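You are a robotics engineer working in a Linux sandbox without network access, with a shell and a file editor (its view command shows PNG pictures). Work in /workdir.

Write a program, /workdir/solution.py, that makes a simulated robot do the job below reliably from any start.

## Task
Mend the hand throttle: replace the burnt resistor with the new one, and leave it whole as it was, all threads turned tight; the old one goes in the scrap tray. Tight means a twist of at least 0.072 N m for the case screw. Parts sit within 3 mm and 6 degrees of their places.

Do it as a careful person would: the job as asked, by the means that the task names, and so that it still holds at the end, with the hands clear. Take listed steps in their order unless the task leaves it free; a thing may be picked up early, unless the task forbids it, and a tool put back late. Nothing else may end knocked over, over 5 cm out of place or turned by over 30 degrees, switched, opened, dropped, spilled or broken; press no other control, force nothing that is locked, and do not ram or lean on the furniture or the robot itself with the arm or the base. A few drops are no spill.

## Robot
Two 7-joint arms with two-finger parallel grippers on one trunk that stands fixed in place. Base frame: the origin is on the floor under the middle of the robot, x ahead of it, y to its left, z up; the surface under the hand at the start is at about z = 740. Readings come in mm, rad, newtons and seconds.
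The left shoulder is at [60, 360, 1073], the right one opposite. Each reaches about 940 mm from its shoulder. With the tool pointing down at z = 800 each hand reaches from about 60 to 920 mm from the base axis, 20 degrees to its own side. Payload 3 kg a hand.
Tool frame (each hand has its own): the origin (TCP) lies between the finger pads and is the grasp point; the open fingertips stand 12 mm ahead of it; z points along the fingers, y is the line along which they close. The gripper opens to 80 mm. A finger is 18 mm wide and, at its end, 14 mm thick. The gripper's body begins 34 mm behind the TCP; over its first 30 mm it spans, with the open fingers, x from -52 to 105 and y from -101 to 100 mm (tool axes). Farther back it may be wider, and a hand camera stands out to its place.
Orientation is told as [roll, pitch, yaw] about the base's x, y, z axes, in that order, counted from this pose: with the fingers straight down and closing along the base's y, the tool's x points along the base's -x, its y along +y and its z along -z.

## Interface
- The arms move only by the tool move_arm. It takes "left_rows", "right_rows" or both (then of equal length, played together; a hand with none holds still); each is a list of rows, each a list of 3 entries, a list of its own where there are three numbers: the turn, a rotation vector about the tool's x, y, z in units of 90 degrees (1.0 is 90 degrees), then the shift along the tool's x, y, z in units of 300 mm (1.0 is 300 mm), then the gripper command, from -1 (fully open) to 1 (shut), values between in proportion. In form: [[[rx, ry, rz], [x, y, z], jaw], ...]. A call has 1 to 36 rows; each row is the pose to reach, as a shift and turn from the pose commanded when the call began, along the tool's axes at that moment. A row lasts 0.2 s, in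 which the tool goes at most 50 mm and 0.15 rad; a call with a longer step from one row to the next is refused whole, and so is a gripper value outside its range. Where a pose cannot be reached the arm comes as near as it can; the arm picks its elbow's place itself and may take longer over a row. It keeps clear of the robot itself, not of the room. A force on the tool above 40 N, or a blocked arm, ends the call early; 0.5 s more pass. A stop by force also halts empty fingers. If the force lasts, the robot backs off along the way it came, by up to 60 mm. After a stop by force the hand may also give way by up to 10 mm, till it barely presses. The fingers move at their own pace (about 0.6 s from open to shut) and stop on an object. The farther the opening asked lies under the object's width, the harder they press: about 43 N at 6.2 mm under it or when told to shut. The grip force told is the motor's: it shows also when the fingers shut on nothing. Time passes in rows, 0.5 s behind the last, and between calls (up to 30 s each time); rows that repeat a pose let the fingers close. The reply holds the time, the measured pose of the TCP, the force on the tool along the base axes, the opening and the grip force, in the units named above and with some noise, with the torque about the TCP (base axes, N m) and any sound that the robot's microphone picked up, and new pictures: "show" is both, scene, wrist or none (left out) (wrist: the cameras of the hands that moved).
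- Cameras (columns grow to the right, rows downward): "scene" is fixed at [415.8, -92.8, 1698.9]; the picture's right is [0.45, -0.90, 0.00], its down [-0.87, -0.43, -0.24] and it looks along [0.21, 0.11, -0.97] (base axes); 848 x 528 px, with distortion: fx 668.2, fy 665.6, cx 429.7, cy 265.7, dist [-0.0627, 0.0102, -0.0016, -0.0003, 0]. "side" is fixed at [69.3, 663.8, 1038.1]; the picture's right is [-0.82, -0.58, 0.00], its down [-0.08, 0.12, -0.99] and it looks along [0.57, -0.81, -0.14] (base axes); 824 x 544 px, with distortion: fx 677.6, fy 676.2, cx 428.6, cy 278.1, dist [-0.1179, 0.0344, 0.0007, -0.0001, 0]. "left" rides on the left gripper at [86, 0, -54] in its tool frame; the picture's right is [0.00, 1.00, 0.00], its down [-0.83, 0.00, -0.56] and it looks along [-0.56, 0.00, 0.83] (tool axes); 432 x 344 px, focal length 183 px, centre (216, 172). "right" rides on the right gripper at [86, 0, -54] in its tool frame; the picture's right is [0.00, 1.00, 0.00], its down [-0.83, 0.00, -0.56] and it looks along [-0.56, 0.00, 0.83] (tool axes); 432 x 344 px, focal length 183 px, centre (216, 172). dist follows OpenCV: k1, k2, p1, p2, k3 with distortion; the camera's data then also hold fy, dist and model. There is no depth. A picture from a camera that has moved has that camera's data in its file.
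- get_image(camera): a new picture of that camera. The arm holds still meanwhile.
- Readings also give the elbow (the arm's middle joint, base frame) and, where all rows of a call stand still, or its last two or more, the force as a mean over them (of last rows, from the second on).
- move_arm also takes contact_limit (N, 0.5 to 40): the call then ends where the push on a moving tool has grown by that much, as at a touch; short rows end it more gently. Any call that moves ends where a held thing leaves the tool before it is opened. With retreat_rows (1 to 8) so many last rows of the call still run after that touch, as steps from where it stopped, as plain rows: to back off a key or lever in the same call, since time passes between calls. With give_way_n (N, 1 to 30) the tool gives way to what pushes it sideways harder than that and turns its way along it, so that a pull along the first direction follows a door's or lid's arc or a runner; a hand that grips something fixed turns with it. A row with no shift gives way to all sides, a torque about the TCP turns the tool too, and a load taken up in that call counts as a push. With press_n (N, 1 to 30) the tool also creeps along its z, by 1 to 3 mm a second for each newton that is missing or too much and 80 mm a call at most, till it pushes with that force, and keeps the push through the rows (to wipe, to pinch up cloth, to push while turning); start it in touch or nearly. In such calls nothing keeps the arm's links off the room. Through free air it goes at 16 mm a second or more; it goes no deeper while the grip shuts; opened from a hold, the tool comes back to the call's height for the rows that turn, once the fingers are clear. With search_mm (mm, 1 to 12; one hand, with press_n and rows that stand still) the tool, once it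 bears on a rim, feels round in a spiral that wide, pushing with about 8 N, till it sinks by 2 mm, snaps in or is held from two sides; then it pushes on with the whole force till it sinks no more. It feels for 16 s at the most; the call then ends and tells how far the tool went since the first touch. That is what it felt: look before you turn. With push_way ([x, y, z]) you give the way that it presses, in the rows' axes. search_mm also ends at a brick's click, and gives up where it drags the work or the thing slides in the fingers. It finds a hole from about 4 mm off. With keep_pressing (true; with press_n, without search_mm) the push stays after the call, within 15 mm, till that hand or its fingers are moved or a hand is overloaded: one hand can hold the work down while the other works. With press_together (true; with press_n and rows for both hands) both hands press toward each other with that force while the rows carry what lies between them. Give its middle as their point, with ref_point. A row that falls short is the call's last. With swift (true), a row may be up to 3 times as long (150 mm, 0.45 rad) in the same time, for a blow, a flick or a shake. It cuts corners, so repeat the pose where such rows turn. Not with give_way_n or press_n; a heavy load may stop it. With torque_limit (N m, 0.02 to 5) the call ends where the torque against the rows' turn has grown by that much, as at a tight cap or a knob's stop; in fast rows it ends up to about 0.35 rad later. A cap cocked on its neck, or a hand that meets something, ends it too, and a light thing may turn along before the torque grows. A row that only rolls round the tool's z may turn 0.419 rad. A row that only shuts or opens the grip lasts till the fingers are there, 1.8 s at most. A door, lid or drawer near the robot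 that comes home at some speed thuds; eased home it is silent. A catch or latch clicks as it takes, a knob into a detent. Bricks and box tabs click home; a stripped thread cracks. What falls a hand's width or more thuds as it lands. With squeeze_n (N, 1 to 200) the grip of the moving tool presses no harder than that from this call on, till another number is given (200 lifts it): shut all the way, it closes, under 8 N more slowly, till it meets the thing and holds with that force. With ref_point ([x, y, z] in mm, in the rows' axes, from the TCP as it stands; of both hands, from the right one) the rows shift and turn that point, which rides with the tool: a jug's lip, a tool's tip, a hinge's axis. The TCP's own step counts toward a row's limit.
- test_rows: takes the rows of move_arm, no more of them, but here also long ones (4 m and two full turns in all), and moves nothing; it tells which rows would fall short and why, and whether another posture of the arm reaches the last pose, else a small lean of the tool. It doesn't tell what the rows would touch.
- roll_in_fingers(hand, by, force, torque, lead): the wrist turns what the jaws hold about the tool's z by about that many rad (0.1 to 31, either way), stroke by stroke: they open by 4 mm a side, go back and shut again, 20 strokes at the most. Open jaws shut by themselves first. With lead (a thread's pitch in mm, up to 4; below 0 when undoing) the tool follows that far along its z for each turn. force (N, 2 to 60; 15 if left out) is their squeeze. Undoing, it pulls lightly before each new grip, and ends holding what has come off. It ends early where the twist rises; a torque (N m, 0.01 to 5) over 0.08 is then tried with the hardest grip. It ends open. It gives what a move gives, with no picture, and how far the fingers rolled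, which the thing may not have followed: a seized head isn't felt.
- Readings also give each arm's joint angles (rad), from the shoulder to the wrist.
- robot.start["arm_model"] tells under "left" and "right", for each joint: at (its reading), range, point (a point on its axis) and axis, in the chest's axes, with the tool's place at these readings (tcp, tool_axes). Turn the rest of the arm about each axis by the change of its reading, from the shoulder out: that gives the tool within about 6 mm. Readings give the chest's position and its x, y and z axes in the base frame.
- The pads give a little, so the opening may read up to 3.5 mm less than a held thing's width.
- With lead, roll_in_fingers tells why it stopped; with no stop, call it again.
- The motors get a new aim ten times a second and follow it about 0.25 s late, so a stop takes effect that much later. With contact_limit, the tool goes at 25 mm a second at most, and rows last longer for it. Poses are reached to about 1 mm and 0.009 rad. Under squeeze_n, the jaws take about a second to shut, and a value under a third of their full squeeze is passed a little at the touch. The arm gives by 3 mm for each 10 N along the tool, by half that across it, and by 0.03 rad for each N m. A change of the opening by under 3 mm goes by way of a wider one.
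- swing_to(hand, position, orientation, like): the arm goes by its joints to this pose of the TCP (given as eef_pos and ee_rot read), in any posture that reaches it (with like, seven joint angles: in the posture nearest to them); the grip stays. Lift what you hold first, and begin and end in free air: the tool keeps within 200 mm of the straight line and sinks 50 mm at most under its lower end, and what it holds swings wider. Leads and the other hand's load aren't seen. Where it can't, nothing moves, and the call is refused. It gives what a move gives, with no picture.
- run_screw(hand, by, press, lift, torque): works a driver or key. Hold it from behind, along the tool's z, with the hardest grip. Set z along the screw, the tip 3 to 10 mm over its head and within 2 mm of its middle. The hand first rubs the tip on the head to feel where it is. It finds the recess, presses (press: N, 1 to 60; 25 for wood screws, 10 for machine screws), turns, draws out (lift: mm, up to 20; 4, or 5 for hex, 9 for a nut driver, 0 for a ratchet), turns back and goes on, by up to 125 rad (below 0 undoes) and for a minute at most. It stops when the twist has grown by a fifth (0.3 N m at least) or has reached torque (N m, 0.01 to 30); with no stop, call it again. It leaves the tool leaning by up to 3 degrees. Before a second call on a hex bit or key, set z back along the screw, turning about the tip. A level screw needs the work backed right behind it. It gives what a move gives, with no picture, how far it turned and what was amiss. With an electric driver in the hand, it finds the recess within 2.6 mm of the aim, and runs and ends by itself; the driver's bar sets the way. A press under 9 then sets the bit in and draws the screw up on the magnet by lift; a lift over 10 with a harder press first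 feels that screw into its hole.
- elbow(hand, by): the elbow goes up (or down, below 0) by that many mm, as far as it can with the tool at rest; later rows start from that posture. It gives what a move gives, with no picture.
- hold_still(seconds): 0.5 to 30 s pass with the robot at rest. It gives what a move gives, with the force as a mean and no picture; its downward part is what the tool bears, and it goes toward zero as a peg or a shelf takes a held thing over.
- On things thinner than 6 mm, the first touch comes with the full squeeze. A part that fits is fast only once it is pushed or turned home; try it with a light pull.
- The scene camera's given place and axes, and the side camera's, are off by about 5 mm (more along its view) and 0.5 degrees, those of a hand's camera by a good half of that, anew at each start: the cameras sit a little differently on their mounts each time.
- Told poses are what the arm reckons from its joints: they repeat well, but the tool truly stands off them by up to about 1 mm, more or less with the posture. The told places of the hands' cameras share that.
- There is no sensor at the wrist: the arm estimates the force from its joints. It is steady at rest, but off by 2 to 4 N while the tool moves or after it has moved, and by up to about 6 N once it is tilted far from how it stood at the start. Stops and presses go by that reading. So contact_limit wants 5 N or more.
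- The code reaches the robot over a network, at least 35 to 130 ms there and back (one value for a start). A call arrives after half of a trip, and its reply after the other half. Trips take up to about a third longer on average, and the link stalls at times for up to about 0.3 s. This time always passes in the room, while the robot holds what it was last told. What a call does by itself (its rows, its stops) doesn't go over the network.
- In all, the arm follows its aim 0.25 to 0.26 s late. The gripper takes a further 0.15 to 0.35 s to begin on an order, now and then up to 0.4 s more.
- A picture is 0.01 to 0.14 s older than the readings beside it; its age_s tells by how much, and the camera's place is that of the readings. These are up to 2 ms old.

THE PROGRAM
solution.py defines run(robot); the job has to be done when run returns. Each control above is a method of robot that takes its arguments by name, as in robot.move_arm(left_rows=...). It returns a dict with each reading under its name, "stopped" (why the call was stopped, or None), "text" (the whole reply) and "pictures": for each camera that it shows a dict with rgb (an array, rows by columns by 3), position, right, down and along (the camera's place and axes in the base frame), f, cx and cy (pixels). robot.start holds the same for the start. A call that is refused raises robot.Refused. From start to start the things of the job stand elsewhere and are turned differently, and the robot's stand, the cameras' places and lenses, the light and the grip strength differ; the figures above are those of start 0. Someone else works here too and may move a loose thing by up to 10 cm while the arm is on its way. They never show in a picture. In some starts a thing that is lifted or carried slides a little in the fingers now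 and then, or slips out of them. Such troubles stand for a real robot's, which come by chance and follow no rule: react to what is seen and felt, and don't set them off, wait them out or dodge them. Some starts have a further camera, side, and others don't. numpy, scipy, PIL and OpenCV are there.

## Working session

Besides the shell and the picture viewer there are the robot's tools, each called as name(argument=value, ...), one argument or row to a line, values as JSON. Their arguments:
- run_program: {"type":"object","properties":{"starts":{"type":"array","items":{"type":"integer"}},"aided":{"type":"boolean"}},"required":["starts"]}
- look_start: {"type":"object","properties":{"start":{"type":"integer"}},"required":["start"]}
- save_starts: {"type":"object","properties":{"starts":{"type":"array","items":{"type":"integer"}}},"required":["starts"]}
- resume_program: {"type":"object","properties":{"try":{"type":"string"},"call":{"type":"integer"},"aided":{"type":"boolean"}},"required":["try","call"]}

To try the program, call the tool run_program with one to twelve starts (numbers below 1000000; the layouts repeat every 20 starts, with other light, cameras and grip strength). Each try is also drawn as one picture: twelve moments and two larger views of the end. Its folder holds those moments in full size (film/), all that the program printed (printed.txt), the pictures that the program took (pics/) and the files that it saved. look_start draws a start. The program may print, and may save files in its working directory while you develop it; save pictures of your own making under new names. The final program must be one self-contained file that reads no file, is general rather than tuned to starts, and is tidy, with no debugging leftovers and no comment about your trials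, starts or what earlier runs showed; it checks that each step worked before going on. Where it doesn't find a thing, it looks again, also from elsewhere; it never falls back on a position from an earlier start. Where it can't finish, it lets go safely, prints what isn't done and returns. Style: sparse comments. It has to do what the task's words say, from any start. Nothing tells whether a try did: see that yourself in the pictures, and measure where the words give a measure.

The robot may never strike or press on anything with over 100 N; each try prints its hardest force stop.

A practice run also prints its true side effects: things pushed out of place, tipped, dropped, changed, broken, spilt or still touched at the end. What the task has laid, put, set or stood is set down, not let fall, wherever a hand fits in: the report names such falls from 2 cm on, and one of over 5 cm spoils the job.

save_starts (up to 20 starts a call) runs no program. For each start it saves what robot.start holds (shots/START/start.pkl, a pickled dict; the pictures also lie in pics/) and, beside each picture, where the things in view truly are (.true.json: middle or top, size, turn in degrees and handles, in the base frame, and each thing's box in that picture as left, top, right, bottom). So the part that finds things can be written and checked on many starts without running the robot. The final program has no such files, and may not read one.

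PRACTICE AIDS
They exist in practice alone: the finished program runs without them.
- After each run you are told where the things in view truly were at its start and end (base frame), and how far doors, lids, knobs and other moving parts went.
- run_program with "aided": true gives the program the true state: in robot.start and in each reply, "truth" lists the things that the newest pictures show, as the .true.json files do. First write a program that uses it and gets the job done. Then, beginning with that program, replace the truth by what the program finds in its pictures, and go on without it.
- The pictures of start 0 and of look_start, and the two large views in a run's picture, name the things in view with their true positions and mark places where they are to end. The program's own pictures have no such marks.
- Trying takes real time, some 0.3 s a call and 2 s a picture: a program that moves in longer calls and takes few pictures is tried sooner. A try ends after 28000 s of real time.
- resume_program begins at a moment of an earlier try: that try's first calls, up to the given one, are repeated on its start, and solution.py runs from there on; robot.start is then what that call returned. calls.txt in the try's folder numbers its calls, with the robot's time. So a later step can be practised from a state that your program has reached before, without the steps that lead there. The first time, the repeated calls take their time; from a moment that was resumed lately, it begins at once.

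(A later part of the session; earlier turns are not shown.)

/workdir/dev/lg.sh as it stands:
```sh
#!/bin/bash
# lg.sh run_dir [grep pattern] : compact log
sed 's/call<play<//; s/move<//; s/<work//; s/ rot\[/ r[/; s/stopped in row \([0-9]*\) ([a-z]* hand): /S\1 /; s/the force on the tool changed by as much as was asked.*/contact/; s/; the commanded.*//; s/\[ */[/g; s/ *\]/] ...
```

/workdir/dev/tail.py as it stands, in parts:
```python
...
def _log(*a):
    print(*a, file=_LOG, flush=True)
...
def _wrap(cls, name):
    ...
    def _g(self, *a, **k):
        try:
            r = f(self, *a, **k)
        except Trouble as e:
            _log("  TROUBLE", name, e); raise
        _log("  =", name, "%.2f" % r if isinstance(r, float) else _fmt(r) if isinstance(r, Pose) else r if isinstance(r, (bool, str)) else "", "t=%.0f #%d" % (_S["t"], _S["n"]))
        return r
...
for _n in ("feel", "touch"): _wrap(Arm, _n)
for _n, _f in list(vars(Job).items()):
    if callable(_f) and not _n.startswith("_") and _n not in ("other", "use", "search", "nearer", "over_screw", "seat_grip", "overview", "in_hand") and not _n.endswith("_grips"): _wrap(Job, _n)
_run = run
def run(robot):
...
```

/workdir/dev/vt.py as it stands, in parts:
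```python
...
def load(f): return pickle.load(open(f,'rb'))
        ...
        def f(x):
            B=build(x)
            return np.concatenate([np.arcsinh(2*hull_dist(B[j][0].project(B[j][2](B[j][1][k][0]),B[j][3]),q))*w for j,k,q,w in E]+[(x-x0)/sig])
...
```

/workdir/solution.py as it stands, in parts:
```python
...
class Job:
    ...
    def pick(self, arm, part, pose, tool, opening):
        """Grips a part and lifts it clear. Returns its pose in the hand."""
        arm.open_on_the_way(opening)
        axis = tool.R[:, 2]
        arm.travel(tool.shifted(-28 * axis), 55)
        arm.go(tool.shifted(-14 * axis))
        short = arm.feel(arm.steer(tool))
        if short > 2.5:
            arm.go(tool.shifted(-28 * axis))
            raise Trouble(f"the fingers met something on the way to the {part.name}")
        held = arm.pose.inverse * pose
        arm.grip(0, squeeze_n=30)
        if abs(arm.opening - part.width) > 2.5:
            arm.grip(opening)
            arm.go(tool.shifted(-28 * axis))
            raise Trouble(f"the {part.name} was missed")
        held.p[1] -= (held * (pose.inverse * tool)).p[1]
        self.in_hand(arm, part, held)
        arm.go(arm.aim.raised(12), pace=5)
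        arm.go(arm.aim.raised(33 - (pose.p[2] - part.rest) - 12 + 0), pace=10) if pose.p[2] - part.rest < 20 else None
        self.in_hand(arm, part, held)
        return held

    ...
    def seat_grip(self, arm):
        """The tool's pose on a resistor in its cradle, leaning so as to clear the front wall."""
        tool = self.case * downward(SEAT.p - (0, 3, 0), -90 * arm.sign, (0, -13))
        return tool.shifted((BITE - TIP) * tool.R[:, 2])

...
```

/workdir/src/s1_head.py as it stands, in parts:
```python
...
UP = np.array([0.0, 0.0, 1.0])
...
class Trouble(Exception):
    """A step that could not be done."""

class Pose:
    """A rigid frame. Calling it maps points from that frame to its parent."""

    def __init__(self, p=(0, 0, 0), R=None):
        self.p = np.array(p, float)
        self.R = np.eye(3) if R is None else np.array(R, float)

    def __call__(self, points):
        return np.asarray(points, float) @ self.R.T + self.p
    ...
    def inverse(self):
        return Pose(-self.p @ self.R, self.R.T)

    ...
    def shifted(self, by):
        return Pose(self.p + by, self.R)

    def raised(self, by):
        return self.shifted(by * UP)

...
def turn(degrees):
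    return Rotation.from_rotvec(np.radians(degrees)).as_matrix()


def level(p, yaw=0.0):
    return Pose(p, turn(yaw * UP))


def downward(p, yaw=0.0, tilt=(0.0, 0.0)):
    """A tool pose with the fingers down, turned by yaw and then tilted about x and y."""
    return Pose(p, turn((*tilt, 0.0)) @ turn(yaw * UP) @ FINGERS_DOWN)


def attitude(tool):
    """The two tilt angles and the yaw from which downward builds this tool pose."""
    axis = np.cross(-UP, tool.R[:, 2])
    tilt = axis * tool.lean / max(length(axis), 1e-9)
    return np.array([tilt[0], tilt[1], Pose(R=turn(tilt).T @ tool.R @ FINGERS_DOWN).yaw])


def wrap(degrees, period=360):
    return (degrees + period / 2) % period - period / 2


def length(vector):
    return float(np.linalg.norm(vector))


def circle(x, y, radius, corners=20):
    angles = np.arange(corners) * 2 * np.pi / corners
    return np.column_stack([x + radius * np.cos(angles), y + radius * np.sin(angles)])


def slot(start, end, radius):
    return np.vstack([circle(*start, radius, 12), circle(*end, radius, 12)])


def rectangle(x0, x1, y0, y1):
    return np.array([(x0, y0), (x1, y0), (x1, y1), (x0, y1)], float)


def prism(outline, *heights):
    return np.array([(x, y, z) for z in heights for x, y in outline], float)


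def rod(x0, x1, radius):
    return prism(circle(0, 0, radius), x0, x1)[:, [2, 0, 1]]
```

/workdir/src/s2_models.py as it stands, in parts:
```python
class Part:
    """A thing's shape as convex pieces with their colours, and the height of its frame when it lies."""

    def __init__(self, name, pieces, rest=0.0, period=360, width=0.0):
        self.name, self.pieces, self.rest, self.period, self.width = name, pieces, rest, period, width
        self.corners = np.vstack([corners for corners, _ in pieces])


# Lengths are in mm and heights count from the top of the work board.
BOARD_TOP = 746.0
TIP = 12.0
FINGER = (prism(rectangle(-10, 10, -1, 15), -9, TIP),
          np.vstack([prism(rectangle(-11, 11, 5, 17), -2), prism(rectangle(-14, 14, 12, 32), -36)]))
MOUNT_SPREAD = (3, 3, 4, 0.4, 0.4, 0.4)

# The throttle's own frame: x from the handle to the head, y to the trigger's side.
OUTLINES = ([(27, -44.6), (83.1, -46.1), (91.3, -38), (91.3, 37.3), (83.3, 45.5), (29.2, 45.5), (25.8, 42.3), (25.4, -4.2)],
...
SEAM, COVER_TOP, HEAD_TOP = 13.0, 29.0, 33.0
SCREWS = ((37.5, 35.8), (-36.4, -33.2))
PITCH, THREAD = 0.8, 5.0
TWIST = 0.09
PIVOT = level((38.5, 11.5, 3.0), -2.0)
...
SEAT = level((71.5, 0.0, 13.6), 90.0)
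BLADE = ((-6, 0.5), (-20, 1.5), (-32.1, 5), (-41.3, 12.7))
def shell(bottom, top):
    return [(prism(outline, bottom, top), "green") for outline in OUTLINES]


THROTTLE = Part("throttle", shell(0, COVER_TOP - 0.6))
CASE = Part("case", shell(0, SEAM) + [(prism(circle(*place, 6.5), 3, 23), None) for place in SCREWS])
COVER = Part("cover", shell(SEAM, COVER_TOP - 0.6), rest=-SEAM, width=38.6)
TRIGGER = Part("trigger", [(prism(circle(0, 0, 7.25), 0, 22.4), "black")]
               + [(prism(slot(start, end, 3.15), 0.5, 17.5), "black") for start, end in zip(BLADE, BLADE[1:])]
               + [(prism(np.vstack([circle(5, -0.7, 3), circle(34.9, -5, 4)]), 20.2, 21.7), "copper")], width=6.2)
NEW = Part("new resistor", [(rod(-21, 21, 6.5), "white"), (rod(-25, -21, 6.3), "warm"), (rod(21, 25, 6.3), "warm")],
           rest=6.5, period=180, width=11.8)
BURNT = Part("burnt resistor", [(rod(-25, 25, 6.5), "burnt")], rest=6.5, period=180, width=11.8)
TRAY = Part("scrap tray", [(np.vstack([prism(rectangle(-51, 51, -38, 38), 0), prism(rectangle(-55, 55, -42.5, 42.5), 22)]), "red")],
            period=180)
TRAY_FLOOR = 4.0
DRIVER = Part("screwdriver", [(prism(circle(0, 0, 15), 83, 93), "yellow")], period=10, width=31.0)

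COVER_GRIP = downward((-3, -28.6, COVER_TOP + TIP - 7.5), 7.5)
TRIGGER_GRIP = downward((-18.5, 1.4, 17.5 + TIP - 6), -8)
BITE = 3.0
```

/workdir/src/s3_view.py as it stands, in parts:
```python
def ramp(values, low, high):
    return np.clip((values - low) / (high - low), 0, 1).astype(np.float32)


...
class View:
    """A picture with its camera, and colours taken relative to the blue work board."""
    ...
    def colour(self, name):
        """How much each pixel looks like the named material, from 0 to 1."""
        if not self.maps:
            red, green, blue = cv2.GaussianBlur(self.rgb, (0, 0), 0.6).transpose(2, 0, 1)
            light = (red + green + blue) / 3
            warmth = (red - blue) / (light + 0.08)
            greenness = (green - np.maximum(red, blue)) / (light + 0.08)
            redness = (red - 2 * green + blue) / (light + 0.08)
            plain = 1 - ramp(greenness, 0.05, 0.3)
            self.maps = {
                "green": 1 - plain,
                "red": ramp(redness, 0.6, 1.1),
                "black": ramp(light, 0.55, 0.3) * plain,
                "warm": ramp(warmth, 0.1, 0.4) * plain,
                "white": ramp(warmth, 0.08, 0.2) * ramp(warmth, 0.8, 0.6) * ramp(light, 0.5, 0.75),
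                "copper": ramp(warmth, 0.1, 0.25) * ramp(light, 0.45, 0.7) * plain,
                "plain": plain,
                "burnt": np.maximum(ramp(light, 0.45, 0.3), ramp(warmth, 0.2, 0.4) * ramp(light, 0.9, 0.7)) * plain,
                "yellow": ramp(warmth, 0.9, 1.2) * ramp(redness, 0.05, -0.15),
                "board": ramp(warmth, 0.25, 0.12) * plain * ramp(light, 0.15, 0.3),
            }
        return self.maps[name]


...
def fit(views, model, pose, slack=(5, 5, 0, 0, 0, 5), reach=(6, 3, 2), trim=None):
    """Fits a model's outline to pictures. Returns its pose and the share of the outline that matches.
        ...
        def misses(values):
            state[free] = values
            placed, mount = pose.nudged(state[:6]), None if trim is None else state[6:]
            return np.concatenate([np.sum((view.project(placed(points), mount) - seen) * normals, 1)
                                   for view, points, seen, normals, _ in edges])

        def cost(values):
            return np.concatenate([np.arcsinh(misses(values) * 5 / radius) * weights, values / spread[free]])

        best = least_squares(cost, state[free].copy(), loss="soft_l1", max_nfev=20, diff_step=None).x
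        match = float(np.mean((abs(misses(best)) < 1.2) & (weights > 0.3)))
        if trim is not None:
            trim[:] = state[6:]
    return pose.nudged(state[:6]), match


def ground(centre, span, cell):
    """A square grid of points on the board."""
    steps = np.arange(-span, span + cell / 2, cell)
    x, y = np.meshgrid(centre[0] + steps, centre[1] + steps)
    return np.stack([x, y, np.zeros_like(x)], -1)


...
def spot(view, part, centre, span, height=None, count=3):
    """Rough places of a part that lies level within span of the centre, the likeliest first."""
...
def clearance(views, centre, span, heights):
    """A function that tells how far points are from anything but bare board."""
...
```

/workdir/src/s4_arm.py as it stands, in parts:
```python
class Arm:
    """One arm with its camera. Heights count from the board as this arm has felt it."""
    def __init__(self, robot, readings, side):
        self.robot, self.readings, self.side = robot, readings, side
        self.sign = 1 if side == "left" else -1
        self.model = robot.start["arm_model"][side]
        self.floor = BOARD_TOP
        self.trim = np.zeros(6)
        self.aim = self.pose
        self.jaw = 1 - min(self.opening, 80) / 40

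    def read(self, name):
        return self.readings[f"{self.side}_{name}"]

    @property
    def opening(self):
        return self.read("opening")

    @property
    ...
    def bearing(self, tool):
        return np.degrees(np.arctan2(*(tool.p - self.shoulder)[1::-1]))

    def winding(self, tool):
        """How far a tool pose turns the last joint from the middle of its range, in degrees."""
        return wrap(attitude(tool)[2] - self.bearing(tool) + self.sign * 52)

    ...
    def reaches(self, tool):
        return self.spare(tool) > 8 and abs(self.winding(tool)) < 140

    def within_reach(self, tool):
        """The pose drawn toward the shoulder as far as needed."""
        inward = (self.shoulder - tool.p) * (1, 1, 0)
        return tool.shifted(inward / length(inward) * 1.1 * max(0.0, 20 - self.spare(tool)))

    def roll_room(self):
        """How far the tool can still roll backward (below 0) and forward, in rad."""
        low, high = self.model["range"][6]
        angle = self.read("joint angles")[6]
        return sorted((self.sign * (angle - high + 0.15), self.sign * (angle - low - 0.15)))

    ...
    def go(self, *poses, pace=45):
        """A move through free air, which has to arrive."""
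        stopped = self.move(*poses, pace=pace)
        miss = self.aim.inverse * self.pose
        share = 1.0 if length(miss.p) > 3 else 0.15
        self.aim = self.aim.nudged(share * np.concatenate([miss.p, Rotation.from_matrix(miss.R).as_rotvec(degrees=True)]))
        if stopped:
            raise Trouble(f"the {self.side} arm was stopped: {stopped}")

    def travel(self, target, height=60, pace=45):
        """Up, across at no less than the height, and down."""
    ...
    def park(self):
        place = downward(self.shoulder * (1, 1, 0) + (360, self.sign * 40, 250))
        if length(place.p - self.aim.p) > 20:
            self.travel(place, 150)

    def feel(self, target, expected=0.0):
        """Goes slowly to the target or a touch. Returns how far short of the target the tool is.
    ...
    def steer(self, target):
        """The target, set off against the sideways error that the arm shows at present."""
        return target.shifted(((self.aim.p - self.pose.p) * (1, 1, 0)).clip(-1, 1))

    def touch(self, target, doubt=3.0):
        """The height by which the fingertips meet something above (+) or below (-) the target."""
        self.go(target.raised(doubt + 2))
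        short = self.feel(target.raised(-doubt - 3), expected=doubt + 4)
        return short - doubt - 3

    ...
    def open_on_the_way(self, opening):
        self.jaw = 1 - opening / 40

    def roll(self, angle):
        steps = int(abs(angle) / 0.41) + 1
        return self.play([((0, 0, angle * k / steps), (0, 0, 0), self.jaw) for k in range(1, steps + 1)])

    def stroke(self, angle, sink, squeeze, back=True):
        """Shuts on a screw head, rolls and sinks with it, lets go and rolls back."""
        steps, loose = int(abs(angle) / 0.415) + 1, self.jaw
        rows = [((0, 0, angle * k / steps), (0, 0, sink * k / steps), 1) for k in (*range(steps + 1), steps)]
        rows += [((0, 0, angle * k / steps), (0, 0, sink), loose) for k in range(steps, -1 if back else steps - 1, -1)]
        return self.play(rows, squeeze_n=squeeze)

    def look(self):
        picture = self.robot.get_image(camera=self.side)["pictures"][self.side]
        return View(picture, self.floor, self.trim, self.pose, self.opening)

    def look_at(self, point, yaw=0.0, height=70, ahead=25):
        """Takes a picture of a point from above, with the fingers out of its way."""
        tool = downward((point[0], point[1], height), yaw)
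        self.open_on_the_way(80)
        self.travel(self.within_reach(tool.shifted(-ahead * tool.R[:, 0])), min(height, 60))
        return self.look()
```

View /workdir/m0.png

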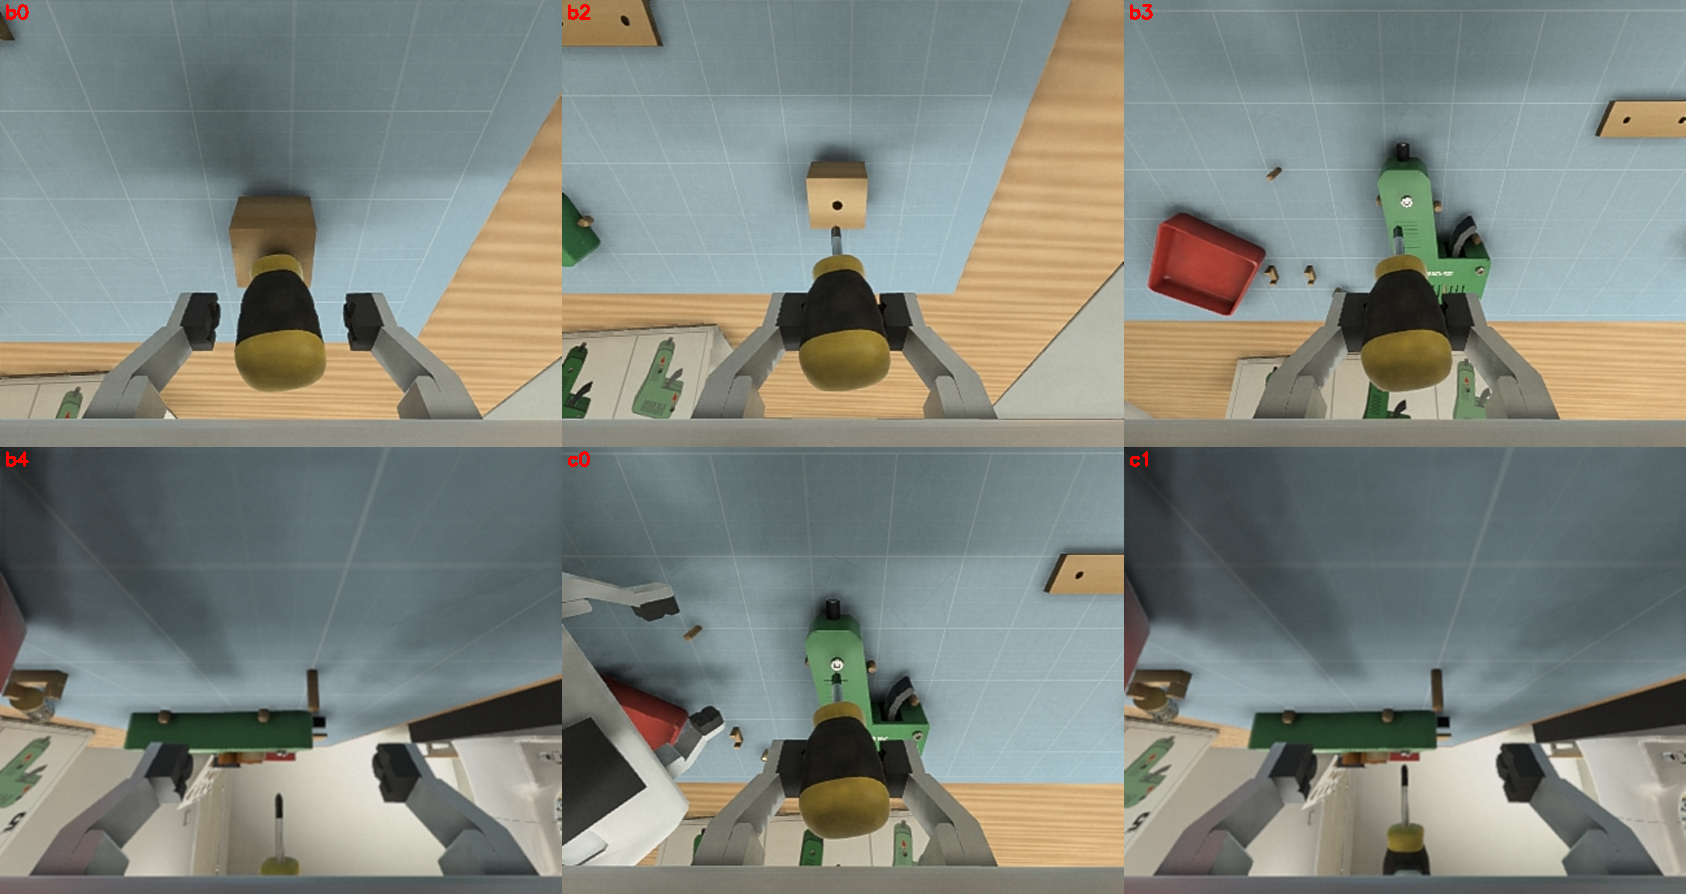

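View /workdir/m1.png

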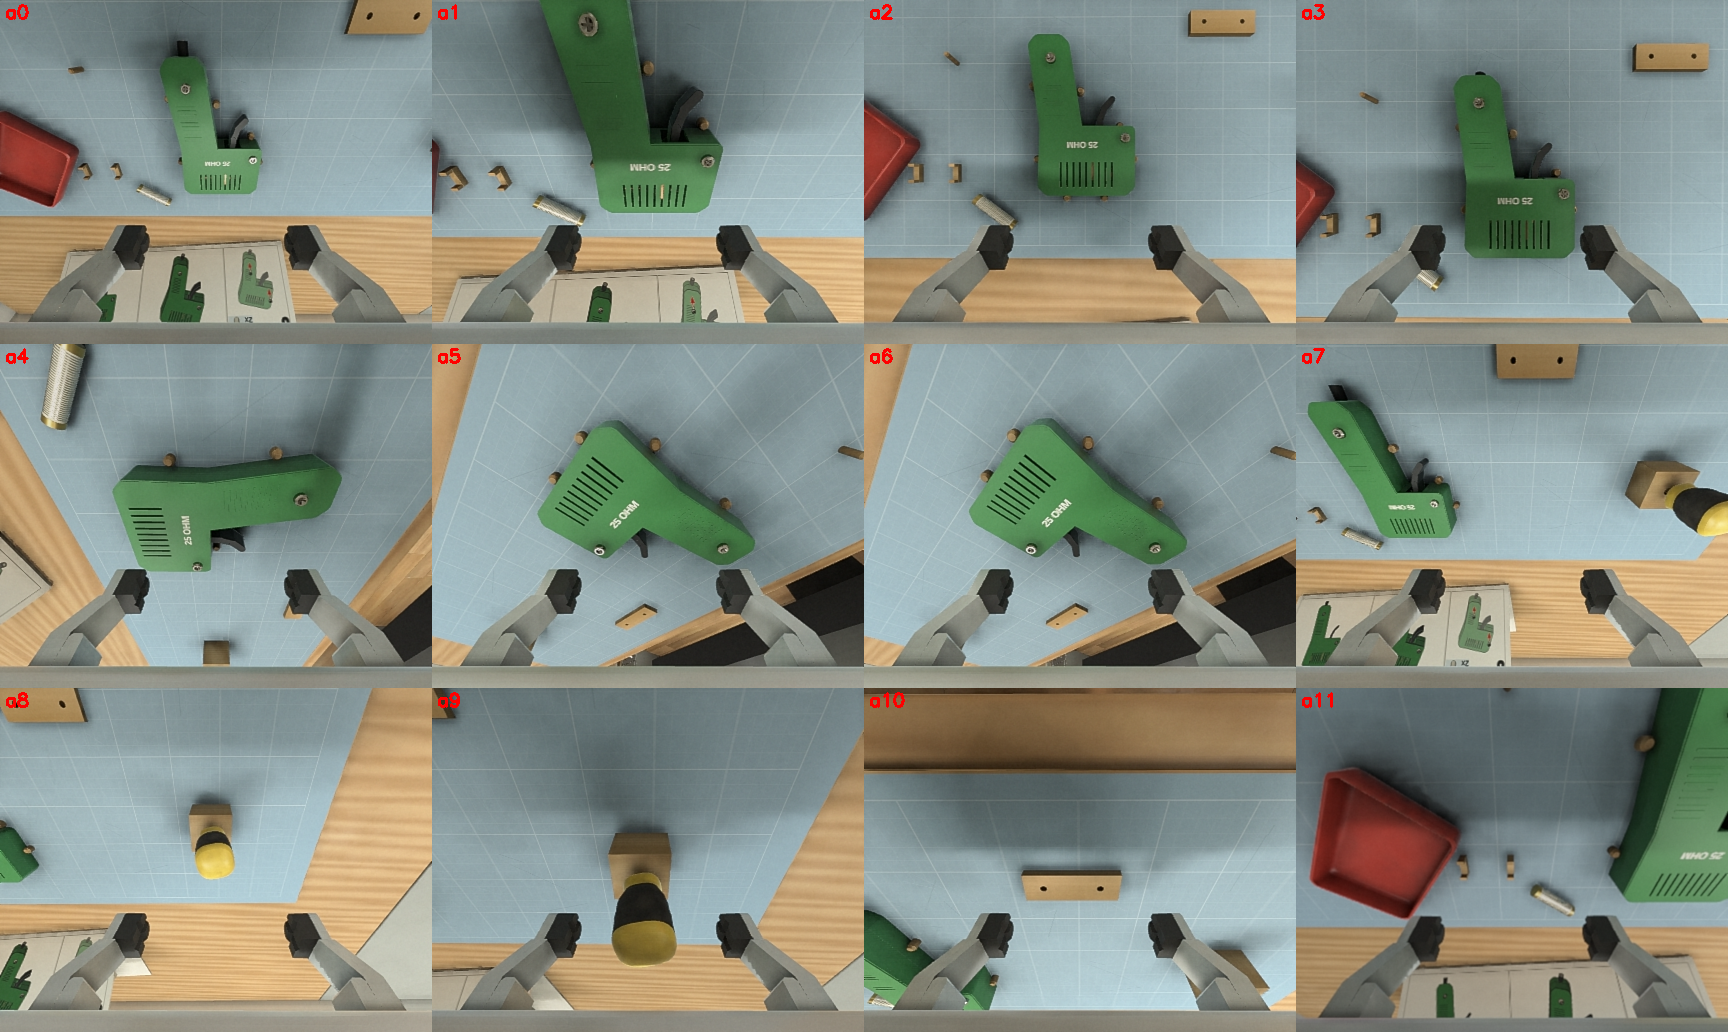

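```bash
cd /workdir
python3 - <<'E'
s=open('/workdir/src/s1_head.py').read()
s=s.replace('''class Pose:''','''class Miss(Trouble):
    """A move that went wrong and may be tried again."""


class Pose:''',1)
open('/workdir/src/s1_head.py','w').write(s)

s=open('/workdir/src/s3_view.py').read()
s=s.replace('''            return np.concatenate([np.arcsinh(misses(values) * 5 / radius) * weights, values / spread[free]])
''','''            stray = 3 * values / spread[free]
            return np.concatenate([np.arcsinh(misses(values) * 5 / radius) * weights, stray * np.hypot(1, stray / 2)])
''')
s=s.replace(', max_nfev=20, diff_step=None)',', max_nfev=20)')
s=s.replace('''            plain = 1 - ramp(greenness, 0.05, 0.3)
''','''            plain = 1 - ramp(greenness, 0.05, 0.3)
            red = ramp(redness, 0.6, 1.1)
''').replace('"red": ramp(redness, 0.6, 1.1),','"red": red,').replace('ramp(light, 0.9, 0.7)) * plain,','ramp(light, 0.9, 0.7)) * plain * (1 - red),')
s=s.replace('''                "plain": plain,\n''','')
open('/workdir/src/s3_view.py','w').write(s)

s=open('/workdir/src/s4_arm.py').read()
s=s.replace('''        self.jaw = 1 - min(self.opening, 80) / 40
''','''        self.jaw = 1 - min(self.opening, 80) / 40
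        self.load = self.held = None
''')
s=s.replace('''        else:
            self.aim = self.pose
        return stopped

    def move''','''        else:
            self.aim = self.pose
        if self.load and not self.holds():
            raise Miss(f"the {self.load.name} slipped out of the fingers")
        return stopped

    def holds(self):
        return self.load is not None and self.opening > self.load.width - 3.5

    def move''')
s=s.replace('raise Trouble(f"the {self.side} arm was stopped','raise Miss(f"the {self.side} arm was stopped')
a=s.index('    def look_at')
s=s[:a]+'''    def look_at(self, point, yaw=0.0, height=70, ahead=25, aside=0):
        """Takes a picture of a point from above, with the fingers out of its way."""
        self.open_on_the_way(80)
        tool = downward((point[0], point[1], height), yaw) * Pose((-ahead, aside, 0))
        self.travel(self.within_reach(tool), min(height, 60))
        return self.look()


'''
open('/workdir/src/s4_arm.py','w').write(s)
E
cat > src/s5_job.py <<'E'
class Bench:
    """The two arms, and what they have seen of the things on the board."""

    def __init__(self, robot):
        self.robot = robot
        readings = dict(robot.start)
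        self.arms = self.left, self.right = Arm(robot, readings, "left"), Arm(robot, readings, "right")
        self.case = None
        self.seen = {}

    def use(self, arm):
        (self.right if arm is self.left else self.left).park()
        return arm

    def find_throttle(self):
        arm = self.use(self.left)
        pictures = self.robot.start["pictures"]
        views = [View(pictures[name], BOARD_TOP) for name in ("left", "right", "scene") if name in pictures]
        for lookout in (None, (560, 150), (700, 0), (420, 0), (560, -150)):
            if lookout:
                views = [arm.look_at(lookout, height=300, ahead=0)]
            places = [place for view in views for place in spot(view, THROTTLE, (600, 0), 450, count=1)]
            for pose, _ in sorted(places, key=lambda place: -place[1]):
                view = arm.look_at(pose(THROTTLE.middle), height=150)
                for pose, _ in spot(view, THROTTLE, pose.p, 150, count=1):
                    pose, match = fit([view], THROTTLE.pieces, pose, (15, 15, 15, 0, 0, 15), (10, 6, 3, 2))
                    if match > 0.6:
                        self.case = pose
                        return
        raise Trouble("the throttle was not found")

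    def calibrate(self, arm):
        """Feels the height of the cover, then works out the camera's mounting from views all round."""
        self.use(arm)
        arm.open_on_the_way(0)
        target = self.case * downward((-12, -30, COVER_TOP + TIP))
        arm.travel(target.raised(20))
        rise = arm.touch(target, doubt=8)
        if abs(rise) > 9:
            raise Trouble("the throttle was not felt where it was seen")
        rise += self.case.p[2]
        arm.floor += rise
        arm.aim = arm.aim.raised(-rise)
        self.case = self.case.raised(-self.case.p[2])
        arm.go(arm.aim.raised(20))
        for _ in range(3):
            views = [arm.look_at(self.case(THROTTLE.middle), self.case.yaw + arm.sign * yaw, height, ahead, arm.sign * aside)
                     for yaw, height, ahead, aside in CALIBRATION_VIEWS]
            pose, match = fit(views, THROTTLE.pieces, self.case, (15, 15, 0, 0, 0, 15), (10, 6, 3, 2, 2), arm.trim)
            if match > 0.7:
                self.case = pose
                return
            arm.trim[:] = 0
            self.find_case(arm, THROTTLE)
        raise Trouble(f"the {arm.side} camera could not be set up")

    def find_case(self, arm, part, yaw=0.0):
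        """Measures where the open or closed case lies now, and returns the view."""
        for height, extra in ((85, 0), (130, -40 * arm.sign), (200, 0)):
            view = arm.look_at(self.case(THROTTLE.middle), self.case.yaw + yaw + extra, height)
            pose, match = fit([view], part.pieces, self.case, reach=(8, 4, 2))
            if match < 0.55:
                for pose, _ in spot(view, part, self.case.p, 200, count=1):
                    pose, match = fit([view], part.pieces, pose, reach=(8, 4, 2))
            if match >= 0.55:
                self.case = pose
                return view
        raise Trouble(f"the {part.name} was not found")

    def overview(self, arm, side):
        return arm.look_at(self.case((10, side, 0)), self.case.yaw, 200, ahead=30)

    def guesses(self, part):
        """Rough places of a part: where it was last, then from one lookout after another."""
        if part in self.seen:
            yield self.seen[part]
        lookouts = [(self.right, -150), (self.left, 130), (self.right, -300), (self.left, 280), (self.left, 0)]
        for arm, side in lookouts:
            view = self.overview(self.use(arm), side)
            for pose, score in spot(view, part, self.case((0, side, 0)), 330, count=2):
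                if score > 0.6:
                    yield pose

    def measure(self, arm, part, guess):
        """The pose of a part at or near the guess, from two pictures close by; None if it isn't there."""
        for _ in range(3):
            centre = guess(part.middle)
            yaw = min((attitude(guess * part.grip)[2] + flip for flip in (0, 180)),
                      key=lambda yaw: abs(arm.winding(downward(centre, yaw)) - 30 * arm.sign))
            views = [arm.look_at(centre, yaw - extra * arm.sign, part.viewing_height, ahead=35) for extra in (70, 0)]
            pose, match = fit(views, part.pieces, guess, part.slack, (6, 3, 2))
            if match < 0.75:
                for height in part.heights:
                    for rough, _ in spot(views[1], part, guess.p, 150, part.rest + height, count=2):
                        pose, match = max((pose, match), fit(views, part.pieces, rough, part.slack, (6, 3, 2)), key=lambda f: f[1])
            if match < 0.45:
                return None
            if length((pose.p - guess.p)[:2]) < 30:
                break
            guess = pose
        if part.lies_on_board(pose):
            pose, _ = fit(views, part.pieces, level((*pose.p[:2], part.rest), pose.yaw), reach=(3, 2))
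        self.seen[part] = pose
        return pose

    def hand_for(self, part, pose, liked):
        """The first of the liked arms that reaches a part, or else the nearer arm."""
        spare = {arm: arm.spare(pose * part.grip) for arm in self.arms}
        return next((arm for arm in liked if spare[arm] > 25), max(spare, key=spare.get))

    def locate(self, part, liked):
        """Finds a part. Returns the arm that saw it and its pose."""
        for guess in self.guesses(part):
            arm = self.use(self.hand_for(part, guess, liked))
            pose = self.measure(arm, part, guess)
            if pose:
                return arm, pose
        raise Trouble(f"the {part.name} was not found")

    def free_place(self, arm, part, pose, held, arms):
        """The nearest place with room for the part and the fingers, which the arms all reach."""
        side = float(np.clip(self.case.inverse(pose.p)[1] + 100 * arm.sign, -150, 150))
        views = [self.overview(arm, side), arm.look_at(self.case((30, side / 2, 0)), self.case.yaw - 60 * arm.sign, 150)]
        room = clearance(views, self.case.p, 400, (1, 15))
        fingers = held.inverse(prism(rectangle(-9, 9, -part.width / 2 - 20, part.width / 2 + 20), 0))
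        hull = cv2.convexHull(np.vstack([part.corners, fingers])[:, :2].astype(np.float32))
        shape = [point for point in ground((0, 0), 100, 8).reshape(-1, 3) if cv2.pointPolygonTest(hull, point[:2], False) > 0]
        shape = np.vstack([shape, prism(hull[:, 0], 0)])
        places = ground(self.case.p, 320, 10).reshape(-1, 3) + part.rest * UP
        options = []
        for extra in (0, -30, 30, -60, 60):
            turned = level((0, 0, 0), pose.yaw + extra)
            gap = room(places[:, None] + turned(shape)).min(1)
            cost = np.linalg.norm(places - pose.p, axis=1) + abs(extra) + 8 * np.maximum(0, 25 - gap)
            options += [(cost[k], turned.shifted(places[k])) for k in np.flatnonzero(gap > 6)]
        for _, place in sorted(options, key=lambda option: option[0]):
            tool = place * held.inverse
            ahead, aside, _ = self.case.inverse(tool.p)
            if ahead < 60 and aside < 150 and arm.reaches(tool) and all(each.spare(tool) > 40 for each in arms):
                return place
        raise Trouble(f"there is no room to lay the {part.name} down")


E
cat > src/s6_parts.py <<'E'
class Handling(Bench):
    """Picking parts up and putting them where they belong."""

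    def pick(self, arm, part, pose, tool):
        """Grips a part and lifts it to the carrying height."""
        axis = tool.R[:, 2]
        arm.open_on_the_way(part.width + 7.5)
        arm.travel(tool.shifted(-28 * axis), 55)
        arm.go(tool.shifted(-14 * axis))
        if arm.feel(arm.steer(tool)) > 2.5:
            raise Miss(f"the fingers met something on the way to the {part.name}")
        held = arm.pose.inverse * pose
        held.p[1] = (tool.inverse * pose).p[1]
        arm.grip(0, squeeze_n=200)
        if abs(arm.opening - part.width) > 2.5:
            raise Miss(f"the fingers missed the {part.name}")
        arm.load, arm.held = part, held
        self.check_hold(arm)
        lift = CARRY - pose(part.corners)[:, 2].min()
        arm.go(arm.aim.raised(max(lift, 10)), pace=7)
        self.check_hold(arm)

    def check_hold(self, arm):
        """Looks how the part lies in the fingers. Returns by how many mm any of it has slid."""
        view, part = arm.look(), arm.load
        expected = view.tool * arm.held
        pose, match = fit([view], part.pieces, expected, (8, 1, 8, 1.5 * (part.period == 360), 12, 4), (6, 3, 2))
        slid = np.linalg.norm(pose(part.corners) - expected(part.corners), axis=1).max()
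        return float(slid)

    def carry(self, arm, place):
        tool = place * arm.held.inverse
        arm.travel(tool.raised(max(CARRY - place(arm.load.corners)[:, 2].min(), 10)), 0, pace=30)

    def lower(self, arm, place, stages=(8,), press=0.0):
        """Lowers the held part to the place and lets go."""
        part, tool = arm.load, place * arm.held.inverse
        for height in stages:
            if arm.feel(arm.steer(tool.raised(height))) > 2:
                self.check_hold(arm)
                raise Miss(f"the {part.name} met something on its way down")
            self.check_hold(arm)
        short = arm.feel(arm.steer(tool.raised(-press)), expected=press + 1.5)
        self.check_hold(arm)
        if short > press + 2:
            raise Miss(f"the {part.name} did not go all the way down")
        if short > 0.7:
            arm.move(arm.aim.raised(arm.pose.p[2] - arm.aim.p[2]))
        self.let_go(arm)

    def let_go(self, arm):
        part = arm.load
        if part:
            self.seen[part], arm.load = arm.pose * arm.held, None
        if part or arm.jaw == 1:
            arm.grip(max(arm.opening, part.width if part else 0) + 7.5)
        arm.go(arm.aim.shifted(-25 * arm.aim.R[:, 2]), pace=10)

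    def lay_down(self, arm, place):
        self.carry(arm, place)
        self.check_hold(arm)
        self.lower(arm, place, press=1.5)

    def grip_for(self, arm, part, pose):
        """The tool's pose for gripping a part as it lies, and whether that is its usual grip."""
        if part.period == 180:
            if self.at_home(part, pose, 3):
                return self.seat_grip(arm), True
            pose = Pose(pose.p, turn((0, 0, pose.yaw)) @ turn((0, -np.degrees(np.arcsin(pose.R[2, 0])), 0)))
            grips = [pose * level((0, 0, 0), flip) * Pose((3 * arm.sign, 0, 0)) * part.grip for flip in (0, 180)]
        else:
            grips = [pose * part.grip * level((0, 0, 0), flip) for flip in (0, 180)]
        tool = min(grips, key=lambda tool: abs(arm.winding(tool) - 30 * arm.sign))
        for tilt in (0, 7, 14, 21):
            outward = tilt * np.cross(UP, level((0, 0, 0), arm.bearing(tool)).R[:, 0])
            leaning = Pose(pose.p) * Pose(R=turn(-outward)) * Pose(-pose.p) * tool
            if arm.reaches(leaning):
                return leaning, tilt == 0
        raise Trouble(f"the {part.name} is out of reach")

    def seat_grip(self, arm):
        """The tool's pose on a resistor in its cradle, leaning so as to clear the front wall."""
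        tool = self.case * downward(SEAT.p - (0, 3, 0), -90 * arm.sign, (0, -13))
        return tool.shifted((BITE - TIP) * tool.R[:, 2])

    def at_home(self, part, pose, within=1.8):
        offset = (self.case * part.home).inverse * pose
        slope = np.degrees(np.arcsin(abs(pose.R[2, 0]))) if part.period == 180 else offset.lean
        return length(offset.p) < within and slope < 6 and abs(wrap(offset.yaw, part.period)) < 20

    def bring(self, part, arrived, deliver=None, arms=None):
        """Moves a part until it is seen to have arrived: by deliver with one of the arms, or else onto the board."""
        arms = arms or [self.left]
        for _ in range(7):
            arm, pose = self.locate(part, arms)
            if not part.lies_on_board(pose) and length(pose.p - self.case.p) < 90 or deliver:
                self.find_case(arm, THROTTLE if part is COVER and self.at_home(part, pose, 4) else CASE,
                               attitude(arm.aim)[2] - self.case.yaw) if arm.spare(downward(self.case.p)) > -60 else None
            if arrived(pose):
                return
            if self.at_home(part, pose, 3):
                pose = self.case * part.home if part is not TRIGGER else level((self.case * PIVOT).p, pose.yaw)
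            tool, usual = self.grip_for(arm, part, pose)
            direct = deliver and usual and arm in arms
            refuge = pose if direct and part.lies_on_board(pose) else self.free_place(arm, part, pose, tool.inverse * pose, arms)
            try:
                self.pick(arm, part, pose, tool)
                if direct:
                    deliver(arm)
                else:
                    self.lay_down(arm, refuge)
            except Miss:
                self.recover(arm, refuge)
        raise Trouble(f"the {part.name} would not go where it belongs")

    def recover(self, arm, refuge):
        """Empties the hand after a miss."""
        try:
            if arm.holds():
                self.lay_down(arm, refuge)
                return
        except Miss:
            pass
        self.let_go(arm)

    def take_off(self, part):
        self.seen[part] = self.case * part.home
        self.bring(part, part.lies_on_board)

    def put_back(self, part, stages, press):
        def deliver(arm):
            place = self.case * part.home
            self.carry(arm, place)
            self.check_hold(arm)
            self.lower(arm, place, stages, press)

        self.bring(part, lambda pose: self.at_home(part, pose), deliver)

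    def scrap_burnt(self):
        _, tray = self.locate(TRAY, [self.right, self.left])
        arms = [arm for arm in (self.right, self.left) if arm.spare(downward(tray.p + 20 * UP)) > 8]

        def deliver(arm):
            tool = downward(self.seen[TRAY].p + (TRAY_FLOOR + BURNT.rest + TIP - BITE) * UP, attitude(arm.aim)[2])
            place = tool * arm.held
            self.carry(arm, place)
            self.check_hold(arm)
            self.lower(arm, place, press=2)

        def arrived(pose):
            return bool(np.all(abs(self.seen[TRAY].inverse(pose.p)) < (45, 35, 16)))

        self.seen[BURNT] = self.case * SEAT
        self.bring(BURNT, arrived, deliver, arms)

    def fit_new(self):
        arms = sorted((arm for arm in self.arms if arm.reaches(self.seat_grip(arm))), key=lambda arm: -arm.spare(self.seat_grip(arm)))

        def deliver(arm):
            place = self.seat_grip(arm) * arm.held
            place = place.shifted((self.case * SEAT).p - place.p)
            self.carry(arm, place)
            self.check_hold(arm)
            self.lower(arm, place, (13, 5), 0)

        self.bring(NEW, lambda pose: self.at_home(NEW, pose), deliver, arms)


E
python3 - <<'E'
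import re
s=open('/workdir/src/s2_models.py').read()
a=s.index('class Part'); b=s.index('# Lengths')
s=s[:a]+'''class Part:
    """A thing's shape as convex pieces with their colours, and how it lies, is gripped and is fitted."""

    def __init__(self, name, pieces, rest=0.0, period=360, width=0.0, grip=None, home=None, heights=(0,), viewing_height=70):
        self.name, self.pieces, self.rest, self.period = name, pieces, rest, period
        self.width, self.grip, self.home = width, grip, home
        self.heights, self.viewing_height = heights, viewing_height
        self.corners = np.vstack([corners for corners, _ in pieces])
        self.middle = (self.corners.min(0) + self.corners.max(0)) / 2
        self.slack = (20, 20, 20, 30 * (period == 360), 30, 30)

    def lies_on_board(self, pose):
        return abs(pose.p[2] - self.rest) < 3 and abs(pose(self.corners)[:, 2].min()) < 4 and pose.lean < 7


'''+s[b:]
a=s.index('THROTTLE = Part')
s=s[:a]+'''THROTTLE = Part("throttle", shell(0, COVER_TOP - 0.6))
CASE = Part("case", shell(0, SEAM) + [(prism(circle(*place, 6.5), 3, 23), None) for place in SCREWS])
COVER = Part("cover", shell(SEAM, COVER_TOP - 0.6), rest=-SEAM, width=38.6, home=Pose(), heights=(0, 13, 22), viewing_height=90,
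             grip=downward((-3, -28.6, COVER_TOP + TIP - 7.5), 7.5))
TRIGGER = Part("trigger", [(prism(circle(0, 0, 7.25), 0, 22.4), "black")]
               + [(prism(slot(start, end, 3.15), 0.5, 17.5), "black") for start, end in zip(BLADE, BLADE[1:])]
               + [(prism(np.vstack([circle(5, -0.7, 3), circle(34.9, -5, 4)]), 20.2, 21.7), "copper")],
               width=6.2, home=PIVOT, heights=(0, 10), grip=downward((-20.5, 1.8, 17.5 + TIP - 6), -8))
RESISTOR = dict(rest=6.5, period=180, width=11.8, home=SEAT, heights=(0, 7, 15), grip=downward((0, 0, TIP - BITE)))
NEW = Part("new resistor", [(rod(-21, 21, 6.5), "white"), (rod(-25, -21, 6.3), "warm"), (rod(21, 25, 6.3), "warm")], **RESISTOR)
BURNT = Part("burnt resistor", [(rod(-25, 25, 6.5), "burnt")], **RESISTOR)
TRAY = Part("scrap tray", [(np.vstack([prism(rectangle(-51, 51, -38, 38), 0), prism(rectangle(-55, 55, -42.5, 42.5), 22)]), "red")],
            period=180, grip=downward((0, 0, 20)), viewing_height=100)
TRAY_FLOOR = 4.0


'''
s=s.replace('TIP = 12.0\n','TIP = 12.0\nBITE = 3.0\nCARRY = 31.0\n')
s=s.replace('MOUNT_SPREAD = (3, 3, 4, 0.4, 0.4, 0.4)\n','MOUNT_SPREAD = (3, 3, 4, 0.4, 0.4, 0.4)\nCALIBRATION_VIEWS = ((-170, 85, 10, 50), (-90, 75, 45, -40), (50, 110, 0, -60), (0, 85, 25, 0))\n')
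open('/workdir/src/s2_models.py','w').write(s)
E
cat > src/s7_screws.py <<'E'
class Job(Handling):
    """The screws, and the order of the work."""

    def __init__(self, robot):
        super().__init__(robot)
        self.cover_heights = {}

    def over_screw(self, place, rise=0.0):
        """The left tool's pose with the fingertips on the cover on either side of a screw."""
        return downward(self.case((*place, COVER_TOP + TIP + rise)), attitude(self.left.aim)[2])

    def head_rise(self, place):
        """How far a screw's head stands above its seated height, by touch."""
        arm = self.left
        arm.go(self.over_screw(place, 14))
        arm.grip(0)
        rise = arm.touch(self.over_screw(place, HEAD_TOP - COVER_TOP + 2.5), doubt=4) + 2.5
        arm.go(self.over_screw(place, 14))
        return rise - self.cover_heights[place]

    def straddle(self, place, rise):
        arm = self.left
        arm.grip(15)
        target = self.over_screw(place, self.cover_heights[place] + 1.3 + rise)
        arm.go(target.raised(6))
        arm.go(arm.steer(target), pace=4)

    def spin(self, place, rise, goal):
        """Turns a screw with the fingers from one height of its head to another."""
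        arm, way = self.left, np.sign(rise - goal)
        arm.roll(arm.roll_room()[int(way < 0)])
        self.straddle(place, rise)
        left_over = abs(rise - goal) / PITCH * 2 * np.pi
        while left_over > 0.3:
            angle = min(left_over, abs(arm.roll_room()[int(way > 0)]))
            left_over -= angle
            sunk = rise - np.clip(rise - way * angle / (2 * np.pi) * PITCH, 0, THREAD)
            rise -= sunk
            if arm.stroke(way * angle, sunk, 200 if way < 0 else 34, back=left_over > 0.3):
                raise Trouble("the hand was stopped while it turned a screw")
        arm.go(arm.aim.raised(10))

    def feel_cover(self, place):
        """The cover's height beside a screw, against its nominal height."""
        arm = self.left
        arm.open_on_the_way(15)
        arm.travel(self.over_screw(place, 14), 55)
        return arm.touch(self.over_screw(place))

    def undo_screws(self):
        arm = self.use(self.left)
        for place in SCREWS:
            self.find_case(arm, THROTTLE)
            self.cover_heights[place] = self.feel_cover(place)
            arm.go(self.over_screw(place, 14))
            rise = 0.0
            for _ in range(4):
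                self.spin(place, rise, THREAD + 0.8)
                rise = self.head_rise(place)
                if rise > THREAD - 0.8:
                    break
                self.find_case(arm, THROTTLE)
                arm.travel(self.over_screw(place, 14), 55)
            else:
                raise Trouble("a screw would not come undone")

    def run_in(self, place):
        arm = self.left
        self.find_case(arm, THROTTLE)
        arm.travel(self.over_screw(place, 14), 55)
        rise = THREAD
        for _ in range(4):
            self.spin(place, rise, 0.0)
            rise = self.head_rise(place)
            if rise < 0.7:
                return
        raise Trouble("a screw would not go in")

    def tighten_by_hand(self, place):
        arm = self.left
        arm.roll(arm.roll_room()[0] + 1.0)
        self.straddle(place, 0.0)
        stopped = arm.tool("roll_in_fingers", by=6.0, force=60, lead=0.01, torque=TWIST)
        arm.jaw = 1 - arm.opening / 40
        arm.go(downward(arm.aim.p + 14 * UP, attitude(arm.aim)[2]))
        return bool(stopped) and "torque asked" in stopped

    def tighten_screws(self):
        self.use(self.left)
        for place in SCREWS:
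            self.run_in(place)
            print("tight", self.tighten_by_hand(place))

    def work(self):
        self.find_throttle()
        self.calibrate(self.right)
        self.calibrate(self.left)
        self.undo_screws()
        self.take_off(COVER)
        self.take_off(TRIGGER)
        self.scrap_burnt()
        self.fit_new()
        self.put_back(TRIGGER, (22, 14), 0)
        self.put_back(COVER, (15, 6), 2)
        self.tighten_screws()
        self.find_case(self.left, THROTTLE)
        self.left.park()


def run(robot):
    try:
        Job(robot).work()
    except Trouble as trouble:
        print("Not done:", trouble)
E
python3 - <<'E'
s=open('/workdir/dev/tail.py').read()
a=s.index('for _n, _f in list(vars(Job)'); b=s.index('_run = run')
s=s[:a]+'''for _c in Job.__mro__[:-1]:
  for _n, _f in list(vars(_c).items()):
    if callable(_f) and not _n.startswith("_") and _n not in ("use", "guesses", "hand_for", "over_screw", "seat_grip", "overview", "at_home", "locate", "carry", "straddle", "grip_for") and not _n.endswith("_grips"): _wrap(_c, _n)
'''+s[b:]
s=s.replace('_log("  =", name,','_log("  =", name, *[x.name for x in a if isinstance(x, Part)],')
open('/workdir/dev/tail.py','w').write(s)
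E
dev/build.sh; cd dev; python3 - <<'E'
from vt import *
# offline test of the generic 6-dof fits on the stored views
def getv(run,n):
    d=[x for x in load(f'/workdir/runs/{run}/views.pkl') if x['n']==n][0]
    pic=dict(d['cam'],rgb=cv2.imread(f'/workdir/runs/{run}/v{n:03d}.png')[:,:,::-1])
    v=View(pic,d['floor'],d['trim'],Pose(d['p'],d['R']),d['op']); v.truth=d['truth']; return v
import time
for run,ns,case in (('017_start1',(109,111),level((588.4,23.16,0),0.76)),):
    vs=[getv(run,n) for n in ns]
    for part in (TRIGGER,BURNT):
        t=time.time(); P,m=fit(vs,part.pieces,case*part.home,part.slack,(6,3,2)); d=(case*part.home).inverse*P
        print(part.name,d.p,d.yaw,d.lean,m,time.time()-t)
E
```

```text
1066 solution.py
trigger [0.67 0.3  0.26] -1.1569215296102395 3.411270574258883 0.6153846153846154 0.07163524627685547
burnt resistor [0.47 2.2  3.01] 2.9459363327167143 2.4924021238079055 0.4868421052631579 0.02763509750366211
```

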